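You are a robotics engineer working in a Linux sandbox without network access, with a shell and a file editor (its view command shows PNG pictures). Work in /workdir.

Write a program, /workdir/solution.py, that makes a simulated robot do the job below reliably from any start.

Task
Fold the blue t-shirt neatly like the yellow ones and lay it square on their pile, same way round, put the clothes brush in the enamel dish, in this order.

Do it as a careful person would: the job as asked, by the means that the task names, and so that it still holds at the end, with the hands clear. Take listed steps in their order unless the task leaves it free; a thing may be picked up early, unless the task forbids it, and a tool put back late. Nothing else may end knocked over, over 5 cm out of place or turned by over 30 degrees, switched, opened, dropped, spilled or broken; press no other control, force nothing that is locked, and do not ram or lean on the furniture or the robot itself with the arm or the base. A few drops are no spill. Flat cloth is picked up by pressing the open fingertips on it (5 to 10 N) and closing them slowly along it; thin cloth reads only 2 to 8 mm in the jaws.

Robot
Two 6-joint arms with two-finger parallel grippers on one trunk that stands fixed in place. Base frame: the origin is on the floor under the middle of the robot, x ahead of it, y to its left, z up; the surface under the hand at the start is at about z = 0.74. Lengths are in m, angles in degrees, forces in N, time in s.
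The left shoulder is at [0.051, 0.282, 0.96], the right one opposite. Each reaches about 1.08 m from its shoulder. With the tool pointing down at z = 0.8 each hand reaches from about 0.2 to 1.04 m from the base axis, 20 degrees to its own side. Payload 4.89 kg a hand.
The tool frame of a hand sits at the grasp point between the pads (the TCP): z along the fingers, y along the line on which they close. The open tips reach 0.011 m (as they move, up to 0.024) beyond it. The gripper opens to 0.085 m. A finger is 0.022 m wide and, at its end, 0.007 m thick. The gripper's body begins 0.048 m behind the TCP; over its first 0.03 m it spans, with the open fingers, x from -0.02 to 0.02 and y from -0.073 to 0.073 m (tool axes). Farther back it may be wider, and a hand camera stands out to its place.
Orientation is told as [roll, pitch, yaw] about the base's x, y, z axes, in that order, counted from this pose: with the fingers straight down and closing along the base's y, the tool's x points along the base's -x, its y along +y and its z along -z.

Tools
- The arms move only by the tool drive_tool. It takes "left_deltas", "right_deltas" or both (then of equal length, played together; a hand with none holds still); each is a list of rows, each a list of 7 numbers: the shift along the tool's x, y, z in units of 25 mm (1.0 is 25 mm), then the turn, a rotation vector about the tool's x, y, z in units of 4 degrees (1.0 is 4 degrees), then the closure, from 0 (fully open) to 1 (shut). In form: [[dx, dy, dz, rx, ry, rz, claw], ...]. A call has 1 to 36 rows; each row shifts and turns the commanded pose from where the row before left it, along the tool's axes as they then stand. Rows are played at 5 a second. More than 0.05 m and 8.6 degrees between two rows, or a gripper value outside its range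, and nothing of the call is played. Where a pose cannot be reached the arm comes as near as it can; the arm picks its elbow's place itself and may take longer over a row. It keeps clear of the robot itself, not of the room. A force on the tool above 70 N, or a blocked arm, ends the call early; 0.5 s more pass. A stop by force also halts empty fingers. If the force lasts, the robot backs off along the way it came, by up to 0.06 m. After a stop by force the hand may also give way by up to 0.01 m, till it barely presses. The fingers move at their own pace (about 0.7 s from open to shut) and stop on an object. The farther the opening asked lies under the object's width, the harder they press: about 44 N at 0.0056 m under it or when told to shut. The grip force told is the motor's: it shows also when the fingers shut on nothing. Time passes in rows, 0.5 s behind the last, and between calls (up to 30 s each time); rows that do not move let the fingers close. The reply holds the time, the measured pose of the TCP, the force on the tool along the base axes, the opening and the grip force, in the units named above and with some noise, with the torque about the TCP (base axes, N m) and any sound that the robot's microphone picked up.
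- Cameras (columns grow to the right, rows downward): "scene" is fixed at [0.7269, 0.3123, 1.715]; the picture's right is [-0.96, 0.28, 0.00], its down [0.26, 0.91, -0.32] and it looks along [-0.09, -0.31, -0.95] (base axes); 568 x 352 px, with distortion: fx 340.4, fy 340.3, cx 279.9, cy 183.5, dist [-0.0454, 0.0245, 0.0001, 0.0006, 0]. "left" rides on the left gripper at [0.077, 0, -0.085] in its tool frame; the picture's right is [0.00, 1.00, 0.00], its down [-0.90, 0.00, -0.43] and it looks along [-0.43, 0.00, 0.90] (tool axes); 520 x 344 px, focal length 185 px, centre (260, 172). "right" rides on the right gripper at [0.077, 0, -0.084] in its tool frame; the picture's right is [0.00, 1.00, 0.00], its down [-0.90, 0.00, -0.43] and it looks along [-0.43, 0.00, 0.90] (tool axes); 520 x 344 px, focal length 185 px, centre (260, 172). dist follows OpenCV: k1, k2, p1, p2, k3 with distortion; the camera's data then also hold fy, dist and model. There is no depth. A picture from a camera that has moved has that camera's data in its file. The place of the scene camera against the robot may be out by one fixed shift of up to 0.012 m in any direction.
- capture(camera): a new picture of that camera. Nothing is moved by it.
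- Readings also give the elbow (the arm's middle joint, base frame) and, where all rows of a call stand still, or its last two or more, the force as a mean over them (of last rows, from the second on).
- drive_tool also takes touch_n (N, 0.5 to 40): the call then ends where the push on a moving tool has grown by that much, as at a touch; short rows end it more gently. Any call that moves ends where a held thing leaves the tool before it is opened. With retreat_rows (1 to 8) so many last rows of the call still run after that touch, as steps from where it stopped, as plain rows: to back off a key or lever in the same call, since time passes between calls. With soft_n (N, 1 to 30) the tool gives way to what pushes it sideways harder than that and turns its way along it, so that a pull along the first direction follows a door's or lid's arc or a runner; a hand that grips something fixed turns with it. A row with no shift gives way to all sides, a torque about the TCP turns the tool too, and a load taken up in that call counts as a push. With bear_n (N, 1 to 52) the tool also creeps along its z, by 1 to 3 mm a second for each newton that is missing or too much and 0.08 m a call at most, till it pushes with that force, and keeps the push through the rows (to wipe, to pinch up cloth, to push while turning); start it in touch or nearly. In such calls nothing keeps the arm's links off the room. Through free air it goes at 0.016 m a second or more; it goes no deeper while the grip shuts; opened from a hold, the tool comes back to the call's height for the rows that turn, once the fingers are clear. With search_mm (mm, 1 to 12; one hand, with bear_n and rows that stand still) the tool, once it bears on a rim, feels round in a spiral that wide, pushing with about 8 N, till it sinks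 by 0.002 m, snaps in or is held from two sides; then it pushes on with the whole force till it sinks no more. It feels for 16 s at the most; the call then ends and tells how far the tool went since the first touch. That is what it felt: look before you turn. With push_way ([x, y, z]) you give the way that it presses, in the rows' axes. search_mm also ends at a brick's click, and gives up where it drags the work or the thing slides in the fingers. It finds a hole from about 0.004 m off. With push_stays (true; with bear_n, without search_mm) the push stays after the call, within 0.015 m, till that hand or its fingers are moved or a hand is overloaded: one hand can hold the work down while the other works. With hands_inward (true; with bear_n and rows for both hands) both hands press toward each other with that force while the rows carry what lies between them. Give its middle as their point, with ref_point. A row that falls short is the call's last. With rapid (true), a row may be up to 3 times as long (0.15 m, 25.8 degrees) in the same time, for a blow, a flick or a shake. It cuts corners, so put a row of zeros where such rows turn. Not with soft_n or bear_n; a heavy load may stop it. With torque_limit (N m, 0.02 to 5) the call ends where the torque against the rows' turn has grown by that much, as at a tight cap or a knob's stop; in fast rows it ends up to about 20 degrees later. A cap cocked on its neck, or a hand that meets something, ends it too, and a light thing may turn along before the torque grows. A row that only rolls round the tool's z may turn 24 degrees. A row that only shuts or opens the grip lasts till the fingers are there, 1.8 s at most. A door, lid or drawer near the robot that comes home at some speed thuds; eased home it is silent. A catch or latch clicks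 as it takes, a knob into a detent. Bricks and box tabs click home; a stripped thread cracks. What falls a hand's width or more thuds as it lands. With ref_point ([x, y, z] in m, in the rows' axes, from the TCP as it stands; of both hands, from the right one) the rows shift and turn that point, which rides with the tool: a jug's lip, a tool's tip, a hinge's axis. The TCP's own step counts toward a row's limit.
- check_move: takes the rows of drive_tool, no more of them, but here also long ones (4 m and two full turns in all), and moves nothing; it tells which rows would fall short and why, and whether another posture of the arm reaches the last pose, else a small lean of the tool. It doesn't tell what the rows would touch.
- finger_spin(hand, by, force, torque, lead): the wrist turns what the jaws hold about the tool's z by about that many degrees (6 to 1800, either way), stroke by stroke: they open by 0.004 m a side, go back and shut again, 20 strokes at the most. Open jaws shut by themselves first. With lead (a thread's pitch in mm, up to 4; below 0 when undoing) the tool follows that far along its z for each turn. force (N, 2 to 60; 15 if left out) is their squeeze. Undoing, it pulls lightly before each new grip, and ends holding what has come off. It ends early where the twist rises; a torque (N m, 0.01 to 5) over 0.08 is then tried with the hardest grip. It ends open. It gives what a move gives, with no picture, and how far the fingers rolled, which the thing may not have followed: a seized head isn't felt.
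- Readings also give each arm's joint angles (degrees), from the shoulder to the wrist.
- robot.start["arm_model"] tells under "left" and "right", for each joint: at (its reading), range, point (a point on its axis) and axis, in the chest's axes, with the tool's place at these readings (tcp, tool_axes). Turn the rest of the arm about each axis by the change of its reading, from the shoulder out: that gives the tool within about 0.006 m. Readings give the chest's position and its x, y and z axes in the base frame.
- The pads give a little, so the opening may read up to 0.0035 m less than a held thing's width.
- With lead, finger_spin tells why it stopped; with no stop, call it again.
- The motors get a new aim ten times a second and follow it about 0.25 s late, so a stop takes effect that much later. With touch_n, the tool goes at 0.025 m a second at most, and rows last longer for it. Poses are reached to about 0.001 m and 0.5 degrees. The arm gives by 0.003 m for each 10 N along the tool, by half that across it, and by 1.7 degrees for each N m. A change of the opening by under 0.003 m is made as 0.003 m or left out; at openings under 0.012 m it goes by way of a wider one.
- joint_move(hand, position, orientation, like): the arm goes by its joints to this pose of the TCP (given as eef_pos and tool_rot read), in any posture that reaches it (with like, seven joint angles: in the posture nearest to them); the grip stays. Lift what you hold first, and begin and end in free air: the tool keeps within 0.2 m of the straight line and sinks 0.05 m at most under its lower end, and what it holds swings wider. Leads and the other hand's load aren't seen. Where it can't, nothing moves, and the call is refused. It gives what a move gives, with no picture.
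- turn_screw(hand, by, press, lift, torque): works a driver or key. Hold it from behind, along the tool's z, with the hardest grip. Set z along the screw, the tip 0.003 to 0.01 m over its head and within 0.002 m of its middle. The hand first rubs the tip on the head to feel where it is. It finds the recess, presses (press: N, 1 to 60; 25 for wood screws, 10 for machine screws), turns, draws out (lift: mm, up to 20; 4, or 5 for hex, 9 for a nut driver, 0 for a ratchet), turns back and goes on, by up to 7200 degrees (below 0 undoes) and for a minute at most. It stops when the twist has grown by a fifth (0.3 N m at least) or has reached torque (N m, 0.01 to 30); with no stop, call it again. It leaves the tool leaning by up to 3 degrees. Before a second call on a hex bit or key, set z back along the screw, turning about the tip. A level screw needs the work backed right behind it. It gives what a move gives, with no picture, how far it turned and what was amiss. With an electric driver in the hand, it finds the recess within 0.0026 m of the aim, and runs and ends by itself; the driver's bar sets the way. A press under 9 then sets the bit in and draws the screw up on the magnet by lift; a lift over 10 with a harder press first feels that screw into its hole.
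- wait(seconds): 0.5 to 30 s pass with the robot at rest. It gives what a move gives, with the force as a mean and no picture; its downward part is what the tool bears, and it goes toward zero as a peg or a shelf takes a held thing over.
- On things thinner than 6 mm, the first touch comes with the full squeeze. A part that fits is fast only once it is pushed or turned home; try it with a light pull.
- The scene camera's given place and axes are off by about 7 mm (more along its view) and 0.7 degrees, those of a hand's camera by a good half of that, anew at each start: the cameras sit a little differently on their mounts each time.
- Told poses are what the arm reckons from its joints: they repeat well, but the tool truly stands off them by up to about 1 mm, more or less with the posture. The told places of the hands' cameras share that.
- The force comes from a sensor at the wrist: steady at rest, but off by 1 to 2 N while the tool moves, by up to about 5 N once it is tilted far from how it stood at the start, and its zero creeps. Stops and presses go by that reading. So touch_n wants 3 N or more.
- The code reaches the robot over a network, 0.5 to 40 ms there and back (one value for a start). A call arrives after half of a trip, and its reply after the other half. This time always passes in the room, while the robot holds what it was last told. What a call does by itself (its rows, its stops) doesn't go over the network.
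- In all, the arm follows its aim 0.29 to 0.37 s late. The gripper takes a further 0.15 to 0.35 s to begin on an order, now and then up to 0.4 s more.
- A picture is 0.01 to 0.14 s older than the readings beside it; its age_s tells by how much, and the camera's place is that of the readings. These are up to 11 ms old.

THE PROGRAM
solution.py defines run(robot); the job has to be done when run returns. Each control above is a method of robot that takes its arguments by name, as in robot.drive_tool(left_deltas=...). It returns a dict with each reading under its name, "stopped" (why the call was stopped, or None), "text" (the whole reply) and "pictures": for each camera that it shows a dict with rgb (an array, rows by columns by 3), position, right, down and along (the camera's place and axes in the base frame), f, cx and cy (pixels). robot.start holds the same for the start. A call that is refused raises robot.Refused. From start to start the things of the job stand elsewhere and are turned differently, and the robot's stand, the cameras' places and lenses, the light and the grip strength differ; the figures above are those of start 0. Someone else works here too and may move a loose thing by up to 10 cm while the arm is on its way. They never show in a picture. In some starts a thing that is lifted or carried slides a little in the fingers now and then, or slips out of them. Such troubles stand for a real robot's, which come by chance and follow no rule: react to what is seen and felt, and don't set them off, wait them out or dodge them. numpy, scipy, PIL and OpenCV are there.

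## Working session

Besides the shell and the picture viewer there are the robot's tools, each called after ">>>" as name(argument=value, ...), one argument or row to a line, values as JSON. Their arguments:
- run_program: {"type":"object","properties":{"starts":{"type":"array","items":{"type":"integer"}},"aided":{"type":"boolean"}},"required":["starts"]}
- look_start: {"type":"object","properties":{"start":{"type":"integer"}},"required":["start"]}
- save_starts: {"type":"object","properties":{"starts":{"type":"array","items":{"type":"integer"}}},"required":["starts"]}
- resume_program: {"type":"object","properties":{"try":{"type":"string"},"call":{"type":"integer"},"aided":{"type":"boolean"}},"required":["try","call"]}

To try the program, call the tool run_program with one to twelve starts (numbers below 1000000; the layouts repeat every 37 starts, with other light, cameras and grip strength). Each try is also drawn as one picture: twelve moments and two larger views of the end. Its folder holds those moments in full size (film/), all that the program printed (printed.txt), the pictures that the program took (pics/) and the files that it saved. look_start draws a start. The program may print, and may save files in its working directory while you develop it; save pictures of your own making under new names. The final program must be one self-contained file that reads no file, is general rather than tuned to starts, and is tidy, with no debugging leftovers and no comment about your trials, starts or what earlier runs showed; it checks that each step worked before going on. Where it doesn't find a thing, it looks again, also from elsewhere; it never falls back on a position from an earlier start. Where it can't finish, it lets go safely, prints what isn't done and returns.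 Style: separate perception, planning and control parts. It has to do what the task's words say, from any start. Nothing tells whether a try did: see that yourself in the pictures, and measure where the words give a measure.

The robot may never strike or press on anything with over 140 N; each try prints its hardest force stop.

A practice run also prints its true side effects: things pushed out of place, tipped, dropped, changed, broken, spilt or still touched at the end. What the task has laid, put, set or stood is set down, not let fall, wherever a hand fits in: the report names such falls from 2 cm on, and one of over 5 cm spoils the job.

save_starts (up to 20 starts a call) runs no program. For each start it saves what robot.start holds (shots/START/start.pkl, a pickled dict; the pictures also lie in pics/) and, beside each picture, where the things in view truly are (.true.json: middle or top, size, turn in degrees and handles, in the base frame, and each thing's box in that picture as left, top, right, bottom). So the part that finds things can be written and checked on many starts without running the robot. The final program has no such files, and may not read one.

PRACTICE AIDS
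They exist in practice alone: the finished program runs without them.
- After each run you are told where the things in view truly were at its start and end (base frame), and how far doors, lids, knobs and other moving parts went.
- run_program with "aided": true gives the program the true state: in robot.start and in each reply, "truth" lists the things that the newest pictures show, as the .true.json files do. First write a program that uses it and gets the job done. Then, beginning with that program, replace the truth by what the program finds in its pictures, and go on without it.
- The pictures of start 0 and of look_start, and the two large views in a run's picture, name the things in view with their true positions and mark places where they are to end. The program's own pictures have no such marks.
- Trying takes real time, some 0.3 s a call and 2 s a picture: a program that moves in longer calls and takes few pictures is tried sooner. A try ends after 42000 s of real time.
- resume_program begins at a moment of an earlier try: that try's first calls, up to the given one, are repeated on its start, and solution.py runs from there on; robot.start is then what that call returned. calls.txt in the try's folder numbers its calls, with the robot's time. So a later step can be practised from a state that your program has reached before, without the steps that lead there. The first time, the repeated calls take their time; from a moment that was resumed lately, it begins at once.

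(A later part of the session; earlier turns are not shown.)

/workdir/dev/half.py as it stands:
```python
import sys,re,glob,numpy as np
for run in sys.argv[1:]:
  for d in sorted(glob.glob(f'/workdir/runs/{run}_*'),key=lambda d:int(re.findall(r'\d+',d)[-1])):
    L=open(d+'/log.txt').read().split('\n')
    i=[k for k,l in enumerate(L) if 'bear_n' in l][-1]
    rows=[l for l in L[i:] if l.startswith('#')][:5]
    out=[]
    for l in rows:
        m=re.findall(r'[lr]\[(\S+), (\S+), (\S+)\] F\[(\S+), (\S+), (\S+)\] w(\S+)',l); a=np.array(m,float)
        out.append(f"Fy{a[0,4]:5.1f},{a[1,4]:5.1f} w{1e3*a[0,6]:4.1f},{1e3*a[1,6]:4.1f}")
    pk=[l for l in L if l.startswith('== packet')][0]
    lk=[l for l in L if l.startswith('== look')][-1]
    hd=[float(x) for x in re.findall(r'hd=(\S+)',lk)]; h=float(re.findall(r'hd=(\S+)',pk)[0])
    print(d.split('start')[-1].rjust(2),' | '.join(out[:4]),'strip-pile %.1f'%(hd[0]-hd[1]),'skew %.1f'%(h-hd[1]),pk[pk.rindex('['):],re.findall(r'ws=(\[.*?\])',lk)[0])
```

>>> run_program(
  starts=[41,43,48,52,53,54,58,61,62,64,67,68],
)

```text
start 41: the program ran to its end; ended at 154 s after 103 calls; force stops 0; side effects: none; picture: runs/016_start41/film.png
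truly, at the start (base frame, m): blue t-shirt middle [0.826, 0.14, 0.742], its own corners (two of the hem, then the upper outer ends) [[0.595, 0.307, 0.742], [0.595, -0.026, 0.742], [0.941, -0.112, 0.743], [0.941, 0.392, 0.743]], the middle of its top edge [1.029, 0.14, 0.742], 100% lying open; clothes brush middle [0.795, 0.445, 0.755], turned -151.0 degrees; enamel dish top [0.95, -0.24, 0.744], turned -90.0 degrees; folded yellow t-shirt middle [0.712, -0.203, 0.771], turned -90.0 degrees; folded yellow t-shirt middle [0.723, -0.212, 0.75], turned -93.0 degrees
truly, at the end (base frame, m): blue t-shirt middle [0.7, -0.201, 0.799], its own corners (two of the hem, then the upper outer ends) [[0.781, -0.174, 0.786], [0.763, -0.238, 0.792], [0.73, -0.203, 0.798], [0.726, -0.191, 0.789]], the middle of its top edge [0.809, -0.206, 0.789], 26% lying open; clothes brush middle [0.953, -0.241, 0.759], turned -90.0 degrees; enamel dish top [0.95, -0.24, 0.744], turned -90.0 degrees; peanut sweet middle [0.69, 0.675, 0.749], turned -87.0 degrees; coconut bar middle [0.81, 0.675, 0.749], turned -87.0 degrees; green mailer right inner wall middle [0.711, 0.803, 0.741], turned to 0.0 degrees (shut 90.0, open 0.0); green mailer right wall top middle [0.711, 0.835, 0.741], turned to 0.0 degrees (shut 90.0, open 0.0); green mailer right front ear middle [0.629, 0.876, 0.741], turned to -0.0 degrees (shut 90.0, open 0.0); green mailer right outer wall middle [0.711, 0.867, 0.741], turned to -0.0 degrees (shut 90.0, open 0.0)
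truly, parts that move: green mailer right inner wall turns from 90 (shut) to 0 (open) degrees: 0 at the start, 0 to 0 on the way, 0 at the end; green mailer right wall top turns from 90 (shut) to 0 (open) degrees: 0 at the start, 0 to 0 on the way, 0 at the end; green mailer right front ear turns from 90 (shut) to 0 (open) degrees: -0 at the start, -0 to -0 on the way, -0 at the end; green mailer right outer wall turns from 90 (shut) to 0 (open) degrees: -0 at the start, -0 to -0 on the way, -0 at the end; green mailer right back ear turns from 90 (shut) to 0 (open) degrees: 0 at the start, 0 to 0 on the way, 0 at the end; green mailer right lid wing turns from 90 (shut) to 0 (open) degrees: 0 at the start, 0 to 0 on the way, 0 at the end
{}
packet overhang [-3. -3. -7.  2.] widths [176, 178, 182, 182, 178]

start 43: the program ran to its end; ended at 124 s after 80 calls; force stops 0; side effects: none; picture: runs/016_start43/film.png
truly, at the start (base frame, m): blue t-shirt middle [0.776, 0.09, 0.742], its own corners (two of the hem, then the upper outer ends) [[0.545, 0.257, 0.742], [0.545, -0.076, 0.742], [0.891, -0.162, 0.743], [0.891, 0.342, 0.743]], the middle of its top edge [0.979, 0.09, 0.742], 100% lying open; clothes brush middle [0.693, 0.279, 0.755], turned -90.0 degrees; enamel dish top [0.9, -0.29, 0.744], turned -90.0 degrees; folded yellow t-shirt middle [0.658, -0.235, 0.771], turned -95.0 degrees; folded yellow t-shirt middle [0.667, -0.248, 0.75], turned -97.0 degrees; peanut sweet middle [0.64, 0.625, 0.749], turned -87.0 degrees; coconut bar middle [0.76, 0.625, 0.749], turned -87.0 degrees; enamel dish middle [0.9, -0.29, 0.75], turned -90.0 degrees
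truly, at the end (base frame, m): blue t-shirt middle [0.653, -0.234, 0.797], its own corners (two of the hem, then the upper outer ends) [[0.726, -0.209, 0.785], [0.709, -0.278, 0.788], [0.704, -0.255, 0.791], [0.711, -0.257, 0.801]], the middle of its top edge [0.773, -0.241, 0.782], 30% lying open; clothes brush middle [0.899, -0.29, 0.759], turned -90.0 degrees; enamel dish top [0.9, -0.29, 0.744], turned -90.0 degrees; peanut sweet middle [0.64, 0.625, 0.749], turned -87.0 degrees; coconut bar middle [0.76, 0.625, 0.749], turned -87.0 degrees; folded yellow t-shirt middle [0.658, -0.235, 0.771], turned -95.0 degrees
{}
packet overhang [-6.  5.  2.  9.] widths [190, 190, 194, 200, 198]

start 48: the program ran to its end; ended at 139 s after 91 calls; force stops 0; side effects: none; picture: runs/016_start48/film.png
truly, at the start (base frame, m): blue t-shirt middle [0.776, 0.14, 0.742], its own corners (two of the hem, then the upper outer ends) [[0.545, 0.307, 0.742], [0.545, -0.026, 0.742], [0.891, -0.112, 0.743], [0.891, 0.392, 0.743]], the middle of its top edge [0.979, 0.14, 0.742], 100% lying open; clothes brush middle [0.657, 0.487, 0.755], turned 100.0 degrees; enamel dish top [0.9, -0.24, 0.744], turned -90.0 degrees; folded yellow t-shirt middle [0.666, -0.218, 0.771], turned -82.0 degrees; folded yellow t-shirt middle [0.68, -0.22, 0.75], turned -85.0 degrees; peanut sweet middle [0.64, 0.675, 0.749], turned -87.0 degrees; coconut bar middle [0.76, 0.675, 0.749], turned -87.0 degrees; enamel dish middle [0.9, -0.24, 0.75], turned -90.0 degrees; green mailer right inner wall middle [0.661, 0.803, 0.741], turned to 0.0 degrees (shut 90.0, open 0.0)
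truly, at the end (base frame, m): blue t-shirt middle [0.659, -0.215, 0.799], its own corners (two of the hem, then the upper outer ends) [[0.718, -0.148, 0.788], [0.726, -0.227, 0.786], [0.713, -0.211, 0.785], [0.725, -0.24, 0.803]], the middle of its top edge [0.778, -0.202, 0.783], 29% lying open; clothes brush middle [0.901, -0.24, 0.759], turned 90.0 degrees; enamel dish top [0.9, -0.24, 0.744], turned -90.0 degrees; peanut sweet middle [0.64, 0.675, 0.749], turned -87.0 degrees; coconut bar middle [0.76, 0.675, 0.749], turned -87.0 degrees; green mailer right inner wall middle [0.661, 0.803, 0.741], turned to 0.0 degrees (shut 90.0, open 0.0); green mailer right wall top middle [0.661, 0.835, 0.741], turned to 0.0 degrees (shut 90.0, open 0.0); green mailer right front ear middle [0.579, 0.876, 0.741], turned to -0.0 degrees (shut 90.0, open 0.0); green mailer right outer wall middle [0.661, 0.867, 0.741], turned to -0.0 degrees (shut 90.0, open 0.0)
truly, parts that move: green mailer right inner wall turns from 90 (shut) to 0 (open) degrees: 0 at the start, 0 to 0 on the way, 0 at the end; green mailer right outer wall turns from 90 (shut) to 0 (open) degrees: -0 at the start, -0 to -0 on the way, -0 at the end; green mailer right wall top turns from 90 (shut) to 0 (open) degrees: 0 at the start, 0 to 0 on the way, 0 at the end; green mailer right front ear turns from 90 (shut) to 0 (open) degrees: -0 at the start, -0 to -0 on the way, -0 at the end; green mailer right back ear turns from 90 (shut) to 0 (open) degrees: 0 at the start, 0 to 0 on the way, 0 at the end; green mailer right lid wing turns from 90 (shut) to 0 (open) degrees: 0 at the start, 0 to 0 on the way, 0 at the end
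{}
packet overhang [-7. -0. -3.  9.] widths [184, 182, 186, 194, 191]

start 52: the program ran to its end; ended at 160 s after 109 calls; force stops 0; side effects: none; picture: runs/016_start52/film.png
truly, at the start (base frame, m): blue t-shirt middle [0.776, 0.14, 0.742], its own corners (two of the hem, then the upper outer ends) [[0.545, 0.307, 0.742], [0.545, -0.026, 0.742], [0.891, -0.112, 0.743], [0.891, 0.392, 0.743]], the middle of its top edge [0.979, 0.14, 0.742], 100% lying open; clothes brush middle [0.648, 0.344, 0.755], turned -105.0 degrees; enamel dish top [0.9, -0.24, 0.744], turned -90.0 degrees; folded yellow t-shirt middle [0.665, -0.216, 0.771], turned -91.0 degrees; folded yellow t-shirt middle [0.676, -0.226, 0.75], turned -94.0 degrees; peanut sweet middle [0.64, 0.675, 0.749], turned -87.0 degrees; coconut bar middle [0.76, 0.675, 0.749], turned -87.0 degrees
truly, at the end (base frame, m): blue t-shirt middle [0.653, -0.217, 0.799], its own corners (two of the hem, then the upper outer ends) [[0.734, -0.186, 0.785], [0.712, -0.226, 0.788], [0.686, -0.223, 0.805], [0.692, -0.252, 0.807]], the middle of its top edge [0.762, -0.211, 0.79], 26% lying open; clothes brush middle [0.906, -0.239, 0.759], turned -90.0 degrees; enamel dish top [0.9, -0.24, 0.744], turned -90.0 degrees; peanut sweet middle [0.64, 0.675, 0.749], turned -87.0 degrees; coconut bar middle [0.76, 0.675, 0.749], turned -87.0 degrees; green mailer right inner wall middle [0.661, 0.803, 0.741], turned to 0.0 degrees (shut 90.0, open 0.0); green mailer right wall top middle [0.661, 0.835, 0.741], turned to 0.0 degrees (shut 90.0, open 0.0); green mailer right front ear middle [0.579, 0.876, 0.741], turned to -0.0 degrees (shut 90.0, open 0.0); green mailer right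 outer wall middle [0.661, 0.867, 0.741], turned to -0.0 degrees (shut 90.0, open 0.0)
truly, parts that move: green mailer right inner wall turns from 90 (shut) to 0 (open) degrees: 0 at the start, 0 to 0 on the way, 0 at the end; green mailer right wall top turns from 90 (shut) to 0 (open) degrees: 0 at the start, 0 to 0 on the way, 0 at the end; green mailer right front ear turns from 90 (shut) to 0 (open) degrees: -0 at the start, -0 to -0 on the way, -0 at the end; green mailer right outer wall turns from 90 (shut) to 0 (open) degrees: -0 at the start, -0 to -0 on the way, -0 at the end
{}
packet overhang [-1. -4. -5. -0.] widths [176, 174, 176, 176, 172]

start 53: the program ran to its end; ended at 145 s after 91 calls; force stops 0; side effects: none; picture: runs/016_start53/film.png
truly, at the start (base frame, m): blue t-shirt middle [0.776, 0.14, 0.742], its own corners (two of the hem, then the upper outer ends) [[0.545, 0.307, 0.742], [0.545, -0.026, 0.742], [0.891, -0.112, 0.743], [0.891, 0.392, 0.743]], the middle of its top edge [0.979, 0.14, 0.742], 100% lying open; clothes brush middle [0.639, 0.454, 0.755], turned -33.0 degrees; enamel dish top [0.9, -0.24, 0.744], turned -90.0 degrees; folded yellow t-shirt middle [0.661, -0.233, 0.771], turned -81.0 degrees; folded yellow t-shirt middle [0.675, -0.233, 0.75], turned -83.0 degrees; peanut sweet middle [0.64, 0.675, 0.749], turned -87.0 degrees; coconut bar middle [0.76, 0.675, 0.749], turned -87.0 degrees
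truly, at the end (base frame, m): blue t-shirt middle [0.651, -0.234, 0.799], its own corners (two of the hem, then the upper outer ends) [[0.711, -0.159, 0.794], [0.736, -0.262, 0.79], [0.702, -0.244, 0.795], [0.72, -0.23, 0.798]], the middle of its top edge [0.765, -0.229, 0.783], 29% lying open; clothes brush middle [0.901, -0.241, 0.759], turned -90.0 degrees; enamel dish top [0.9, -0.24, 0.744], turned -90.0 degrees; peanut sweet middle [0.64, 0.675, 0.749], turned -87.0 degrees; coconut bar middle [0.76, 0.675, 0.749], turned -87.0 degrees; green mailer right inner wall middle [0.661, 0.803, 0.741], turned to 0.0 degrees (shut 90.0, open 0.0); green mailer right wall top middle [0.661, 0.835, 0.741], turned to 0.0 degrees (shut 90.0, open 0.0); green mailer right front ear middle [0.579, 0.876, 0.741], turned to -0.0 degrees (shut 90.0, open 0.0); green mailer right outer wall middle [0.661, 0.867, 0.741], turned to -0.0 degrees (shut 90.0, open 0.0); folded yellow t-shirt middle [0.661, -0.233, 0.771], turned -81.0 degrees
truly, parts that move: green mailer right inner wall turns from 90 (shut) to 0 (open) degrees: 0 at the start, 0 to 0 on the way, 0 at the end; green mailer right wall top turns from 90 (shut) to 0 (open) degrees: 0 at the start, 0 to 0 on the way, 0 at the end; green mailer right front ear turns from 90 (shut) to 0 (open) degrees: -0 at the start, -0 to -0 on the way, -0 at the end; green mailer right outer wall turns from 90 (shut) to 0 (open) degrees: -0 at the start, -0 to -0 on the way, -0 at the end; green mailer right back ear turns from 90 (shut) to 0 (open) degrees: 0 at the start, 0 to 0 on the way, 0 at the end
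{}
packet overhang [-1.  5. -5. 10.] widths [179, 184, 192, 199, 194]

start 54: the program ran to its end; ended at 143 s after 91 calls; force stops 0; side effects: none; picture: runs/016_start54/film.png
truly, at the start (base frame, m): blue t-shirt middle [0.776, 0.19, 0.742], its own corners (two of the hem, then the upper outer ends) [[0.545, 0.357, 0.742], [0.545, 0.024, 0.742], [0.891, -0.062, 0.743], [0.891, 0.442, 0.743]], the middle of its top edge [0.979, 0.19, 0.742], 100% lying open; clothes brush middle [0.708, 0.412, 0.755], turned -9.0 degrees; enamel dish top [0.9, -0.19, 0.744], turned -90.0 degrees; folded yellow t-shirt middle [0.665, -0.217, 0.771], turned -81.0 degrees; folded yellow t-shirt middle [0.678, -0.217, 0.75], turned -84.0 degrees; enamel dish middle [0.9, -0.19, 0.75], turned -90.0 degrees; peanut sweet middle [0.64, 0.725, 0.749], turned -87.0 degrees; coconut bar middle [0.76, 0.725, 0.749], turned -87.0 degrees
truly, at the end (base frame, m): blue t-shirt middle [0.659, -0.218, 0.798], its own corners (two of the hem, then the upper outer ends) [[0.727, -0.168, 0.784], [0.706, -0.235, 0.793], [0.696, -0.202, 0.79], [0.718, -0.251, 0.802]], the middle of its top edge [0.776, -0.207, 0.783], 28% lying open; clothes brush middle [0.903, -0.187, 0.759], turned -90.0 degrees; enamel dish top [0.9, -0.19, 0.744], turned -90.0 degrees; peanut sweet middle [0.64, 0.725, 0.749], turned -87.0 degrees; coconut bar middle [0.76, 0.725, 0.749], turned -87.0 degrees
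{}
packet overhang [-7.  6. -2. -1.] widths [179, 176, 181, 187, 188]

start 58: the program ran to its end; ended at 145 s after 96 calls; force stops 0; side effects: none; picture: runs/016_start58/film.png
truly, at the start (base frame, m): blue t-shirt middle [0.776, 0.14, 0.742], its own corners (two of the hem, then the upper outer ends) [[0.545, 0.307, 0.742], [0.545, -0.026, 0.742], [0.891, -0.112, 0.743], [0.891, 0.392, 0.743]], the middle of its top edge [0.979, 0.14, 0.742], 100% lying open; clothes brush middle [0.686, 0.406, 0.755], turned -111.0 degrees; enamel dish top [0.9, -0.24, 0.744], turned -90.0 degrees; folded yellow t-shirt middle [0.662, -0.209, 0.771], turned -90.0 degrees; folded yellow t-shirt middle [0.672, -0.218, 0.75], turned -93.0 degrees
truly, at the end (base frame, m): blue t-shirt middle [0.652, -0.207, 0.799], its own corners (two of the hem, then the upper outer ends) [[0.738, -0.17, 0.788], [0.705, -0.23, 0.797], [0.691, -0.224, 0.797], [0.684, -0.24, 0.812]], the middle of its top edge [0.765, -0.206, 0.783], 26% lying open; clothes brush middle [0.901, -0.238, 0.759], turned -90.0 degrees; enamel dish top [0.9, -0.24, 0.744], turned -90.0 degrees; peanut sweet middle [0.64, 0.675, 0.749], turned -87.0 degrees; coconut bar middle [0.76, 0.675, 0.749], turned -87.0 degrees; green mailer right inner wall middle [0.661, 0.803, 0.741], turned to 0.0 degrees (shut 90.0, open 0.0); green mailer right wall top middle [0.661, 0.835, 0.741], turned to 0.0 degrees (shut 90.0, open 0.0); green mailer right front ear middle [0.579, 0.876, 0.741], turned to -0.0 degrees (shut 90.0, open 0.0); green mailer right outer wall middle [0.661, 0.867, 0.741], turned to -0.0 degrees (shut 90.0, open 0.0)
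truly, parts that move: green mailer right inner wall turns from 90 (shut) to 0 (open) degrees: 0 at the start, 0 to 0 on the way, 0 at the end; green mailer right wall top turns from 90 (shut) to 0 (open) degrees: 0 at the start, 0 to 0 on the way, 0 at the end; green mailer right front ear turns from 90 (shut) to 0 (open) degrees: -0 at the start, -0 to -0 on the way, -0 at the end; green mailer right outer wall turns from 90 (shut) to 0 (open) degrees: -0 at the start, -0 to -0 on the way, -0 at the end
{}
packet overhang [-4. -1. -6.  0.] widths [178, 176, 176, 184, 178]

start 61: the program ran to its end; ended at 168 s after 100 calls; force stops 0; side effects: none; picture: runs/016_start61/film.png
truly, at the start (base frame, m): blue t-shirt middle [0.826, 0.14, 0.742], its own corners (two of the hem, then the upper outer ends) [[0.595, 0.307, 0.742], [0.595, -0.026, 0.742], [0.941, -0.112, 0.743], [0.941, 0.392, 0.743]], the middle of its top edge [1.029, 0.14, 0.742], 100% lying open; clothes brush middle [0.741, 0.411, 0.755], turned -129.0 degrees; enamel dish top [0.95, -0.24, 0.744], turned -90.0 degrees; folded yellow t-shirt middle [0.709, -0.266, 0.771], turned -89.0 degrees; folded yellow t-shirt middle [0.72, -0.274, 0.75], turned -92.0 degrees
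truly, at the end (base frame, m): blue t-shirt middle [0.704, -0.267, 0.797], its own corners (two of the hem, then the upper outer ends) [[0.767, -0.237, 0.79], [0.757, -0.29, 0.787], [0.754, -0.283, 0.799], [0.758, -0.306, 0.807]], the middle of its top edge [0.821, -0.258, 0.783], 28% lying open; clothes brush middle [0.952, -0.238, 0.759], turned -90.0 degrees; enamel dish top [0.95, -0.24, 0.744], turned -90.0 degrees; peanut sweet middle [0.69, 0.675, 0.749], turned -87.0 degrees; coconut bar middle [0.81, 0.675, 0.749], turned -87.0 degrees; folded yellow t-shirt middle [0.709, -0.266, 0.771], turned -89.0 degrees; folded yellow t-shirt middle [0.72, -0.274, 0.75], turned -92.0 degrees
truly, parts that move: green mailer right inner wall turns from 90 (shut) to 0 (open) degrees: 0 at the start, 0 to 0 on the way, 0 at the end; green mailer right wall top turns from 90 (shut) to 0 (open) degrees: 0 at the start, 0 to 0 on the way, 0 at the end
{}
packet overhang [-8. -0.  0. 10.] widths [182, 180, 184, 192, 192]

start 62: the program ran to its end; ended at 138 s after 93 calls; force stops 0; side effects: none; picture: runs/016_start62/film.png
truly, at the start (base frame, m): blue t-shirt middle [0.776, 0.24, 0.742], its own corners (two of the hem, then the upper outer ends) [[0.545, 0.407, 0.742], [0.545, 0.074, 0.742], [0.891, -0.012, 0.743], [0.891, 0.492, 0.743]], the middle of its top edge [0.979, 0.24, 0.742], 100% lying open; clothes brush middle [0.721, 0.464, 0.755], turned -85.0 degrees; enamel dish top [0.9, -0.14, 0.744], turned -90.0 degrees; folded yellow t-shirt middle [0.662, -0.111, 0.771], turned -88.0 degrees; folded yellow t-shirt middle [0.673, -0.118, 0.75], turned -90.0 degrees
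truly, at the end (base frame, m): blue t-shirt middle [0.648, -0.111, 0.799], its own corners (two of the hem, then the upper outer ends) [[0.702, -0.077, 0.788], [0.725, -0.163, 0.796], [0.68, -0.132, 0.813], [0.712, -0.115, 0.798]], the middle of its top edge [0.764, -0.105, 0.783], 29% lying open; clothes brush middle [0.902, -0.14, 0.759], turned -90.0 degrees; enamel dish top [0.9, -0.14, 0.744], turned -90.0 degrees; peanut sweet middle [0.64, 0.775, 0.749], turned -87.0 degrees; coconut bar middle [0.76, 0.775, 0.749], turned -87.0 degrees
truly, parts that move: green mailer right inner wall turns from 90 (shut) to 0 (open) degrees: 0 at the start, 0 to 0 on the way, 0 at the end
{}
packet overhang [-0.  1. -6. 11.] widths [180, 184, 190, 196, 188]

start 64: the program ran to its end; ended at 145 s after 91 calls; force stops 0; side effects: none; picture: runs/016_start64/film.png
truly, at the start (base frame, m): blue t-shirt middle [0.776, 0.14, 0.742], its own corners (two of the hem, then the upper outer ends) [[0.545, 0.307, 0.742], [0.545, -0.026, 0.742], [0.891, -0.112, 0.743], [0.891, 0.392, 0.743]], the middle of its top edge [0.979, 0.14, 0.742], 100% lying open; clothes brush middle [0.74, 0.366, 0.755], turned 145.0 degrees; enamel dish top [0.9, -0.24, 0.744], turned -90.0 degrees; folded yellow t-shirt middle [0.663, -0.217, 0.771], turned -89.0 degrees; folded yellow t-shirt middle [0.674, -0.224, 0.75], turned -91.0 degrees; enamel dish middle [0.9, -0.24, 0.75], turned -90.0 degrees
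truly, at the end (base frame, m): blue t-shirt middle [0.652, -0.217, 0.798], its own corners (two of the hem, then the upper outer ends) [[0.724, -0.171, 0.785], [0.728, -0.251, 0.786], [0.705, -0.229, 0.814], [0.705, -0.214, 0.796]], the middle of its top edge [0.756, -0.203, 0.783], 28% lying open; clothes brush middle [0.903, -0.24, 0.759], turned 90.0 degrees; enamel dish top [0.9, -0.24, 0.744], turned -90.0 degrees; peanut sweet middle [0.64, 0.675, 0.749], turned -87.0 degrees; coconut bar middle [0.76, 0.675, 0.749], turned -87.0 degrees; green mailer right inner wall middle [0.661, 0.803, 0.741], turned to 0.0 degrees (shut 90.0, open 0.0)
truly, parts that move: green mailer right inner wall turns from 90 (shut) to 0 (open) degrees: 0 at the start, 0 to 0 on the way, 0 at the end
{}
packet overhang [-2.  2. -3.  0.] widths [184, 178, 182, 186, 182]

start 67: the program ran to its end; ended at 149 s after 96 calls; force stops 0; side effects: none; picture: runs/016_start67/film.png
truly, at the start (base frame, m): blue t-shirt middle [0.776, 0.14, 0.742], its own corners (two of the hem, then the upper outer ends) [[0.545, 0.307, 0.742], [0.545, -0.026, 0.742], [0.891, -0.112, 0.743], [0.891, 0.392, 0.743]], the middle of its top edge [0.979, 0.14, 0.742], 100% lying open; clothes brush middle [0.683, 0.457, 0.755], turned -99.0 degrees; enamel dish top [0.9, -0.24, 0.744], turned -90.0 degrees; folded yellow t-shirt middle [0.655, -0.195, 0.771], turned -88.0 degrees; folded yellow t-shirt middle [0.666, -0.203, 0.75], turned -91.0 degrees; peanut sweet middle [0.64, 0.675, 0.749], turned -87.0 degrees
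truly, at the end (base frame, m): blue t-shirt middle [0.644, -0.198, 0.797], its own corners (two of the hem, then the upper outer ends) [[0.713, -0.178, 0.79], [0.712, -0.237, 0.789], [0.681, -0.203, 0.798], [0.7, -0.225, 0.805]], the middle of its top edge [0.756, -0.195, 0.783], 28% lying open; clothes brush middle [0.902, -0.243, 0.759], turned -90.0 degrees; enamel dish top [0.9, -0.24, 0.744], turned -90.0 degrees; peanut sweet middle [0.64, 0.675, 0.749], turned -87.0 degrees; coconut bar middle [0.76, 0.675, 0.749], turned -87.0 degrees; green mailer right inner wall middle [0.661, 0.803, 0.741], turned to 0.0 degrees (shut 90.0, open 0.0); green mailer right wall top middle [0.661, 0.835, 0.741], turned to 0.0 degrees (shut 90.0, open 0.0); green mailer right front ear middle [0.579, 0.876, 0.741], turned to -0.0 degrees (shut 90.0, open 0.0); green mailer right outer wall middle [0.661, 0.867, 0.741], turned to -0.0 degrees (shut 90.0, open 0.0)
truly, parts that move: green mailer right inner wall turns from 90 (shut) to 0 (open) degrees: 0 at the start, 0 to 0 on the way, 0 at the end; green mailer right wall top turns from 90 (shut) to 0 (open) degrees: 0 at the start, 0 to 0 on the way, 0 at the end; green mailer right front ear turns from 90 (shut) to 0 (open) degrees: -0 at the start, -0 to -0 on the way, -0 at the end; green mailer right outer wall turns from 90 (shut) to 0 (open) degrees: -0 at the start, -0 to -0 on the way, -0 at the end; green mailer right back ear turns from 90 (shut) to 0 (open) degrees: 0 at the start, 0 to 0 on the way, 0 at the end
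{}
packet overhang [ 0.  5. -5. -1.] widths [178, 178, 180, 188, 186]

start 68: the program ran to its end; ended at 155 s after 97 calls; force stops 0; side effects: none; picture: runs/016_start68/film.png
truly, at the start (base frame, m): blue t-shirt middle [0.776, 0.14, 0.742], its own corners (two of the hem, then the upper outer ends) [[0.545, 0.307, 0.742], [0.545, -0.026, 0.742], [0.891, -0.112, 0.743], [0.891, 0.392, 0.743]], the middle of its top edge [0.979, 0.14, 0.742], 100% lying open; clothes brush middle [0.751, 0.411, 0.755], turned 62.0 degrees; enamel dish top [0.9, -0.24, 0.744], turned -90.0 degrees; folded yellow t-shirt middle [0.665, -0.259, 0.771], turned -97.0 degrees; folded yellow t-shirt middle [0.674, -0.274, 0.75], turned -100.0 degrees; peanut sweet middle [0.64, 0.675, 0.749], turned -87.0 degrees; coconut bar middle [0.76, 0.675, 0.749], turned -87.0 degrees
truly, at the end (base frame, m): blue t-shirt middle [0.65, -0.261, 0.796], its own corners (two of the hem, then the upper outer ends) [[0.72, -0.246, 0.787], [0.704, -0.297, 0.786], [0.717, -0.244, 0.791], [0.699, -0.321, 0.806]], the middle of its top edge [0.767, -0.281, 0.791], 28% lying open; clothes brush middle [0.901, -0.239, 0.759], turned 90.0 degrees; enamel dish top [0.9, -0.24, 0.744], turned -90.0 degrees; peanut sweet middle [0.64, 0.675, 0.749], turned -87.0 degrees; coconut bar middle [0.76, 0.675, 0.749], turned -87.0 degrees; green mailer right inner wall middle [0.661, 0.803, 0.741], turned to 0.0 degrees (shut 90.0, open 0.0); green mailer right wall top middle [0.661, 0.835, 0.741], turned to 0.0 degrees (shut 90.0, open 0.0); folded yellow t-shirt middle [0.665, -0.259, 0.771], turned -97.0 degrees; green mailer right front ear middle [0.579, 0.876, 0.741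], turned to -0.0 degrees (shut 90.0, open 0.0); green mailer right outer wall middle [0.661, 0.867, 0.741], turned to -0.0 degrees (shut 90.0, open 0.0); folded yellow t-shirt middle [0.674, -0.274, 0.75], turned -100.0 degrees
truly, parts that move: green mailer right inner wall turns from 90 (shut) to 0 (open) degrees: 0 at the start, 0 to 0 on the way, 0 at the end; green mailer right wall top turns from 90 (shut) to 0 (open) degrees: 0 at the start, 0 to 0 on the way, 0 at the end; green mailer right front ear turns from 90 (shut) to 0 (open) degrees: -0 at the start, -0 to -0 on the way, -0 at the end; green mailer right outer wall turns from 90 (shut) to 0 (open) degrees: -0 at the start, -0 to -0 on the way, -0 at the end
{}
ridge [ 0.71327677 -0.25690855]
packet overhang [-1.  7.  0. -2.] widths [181, 177, 177, 175, 179]
```

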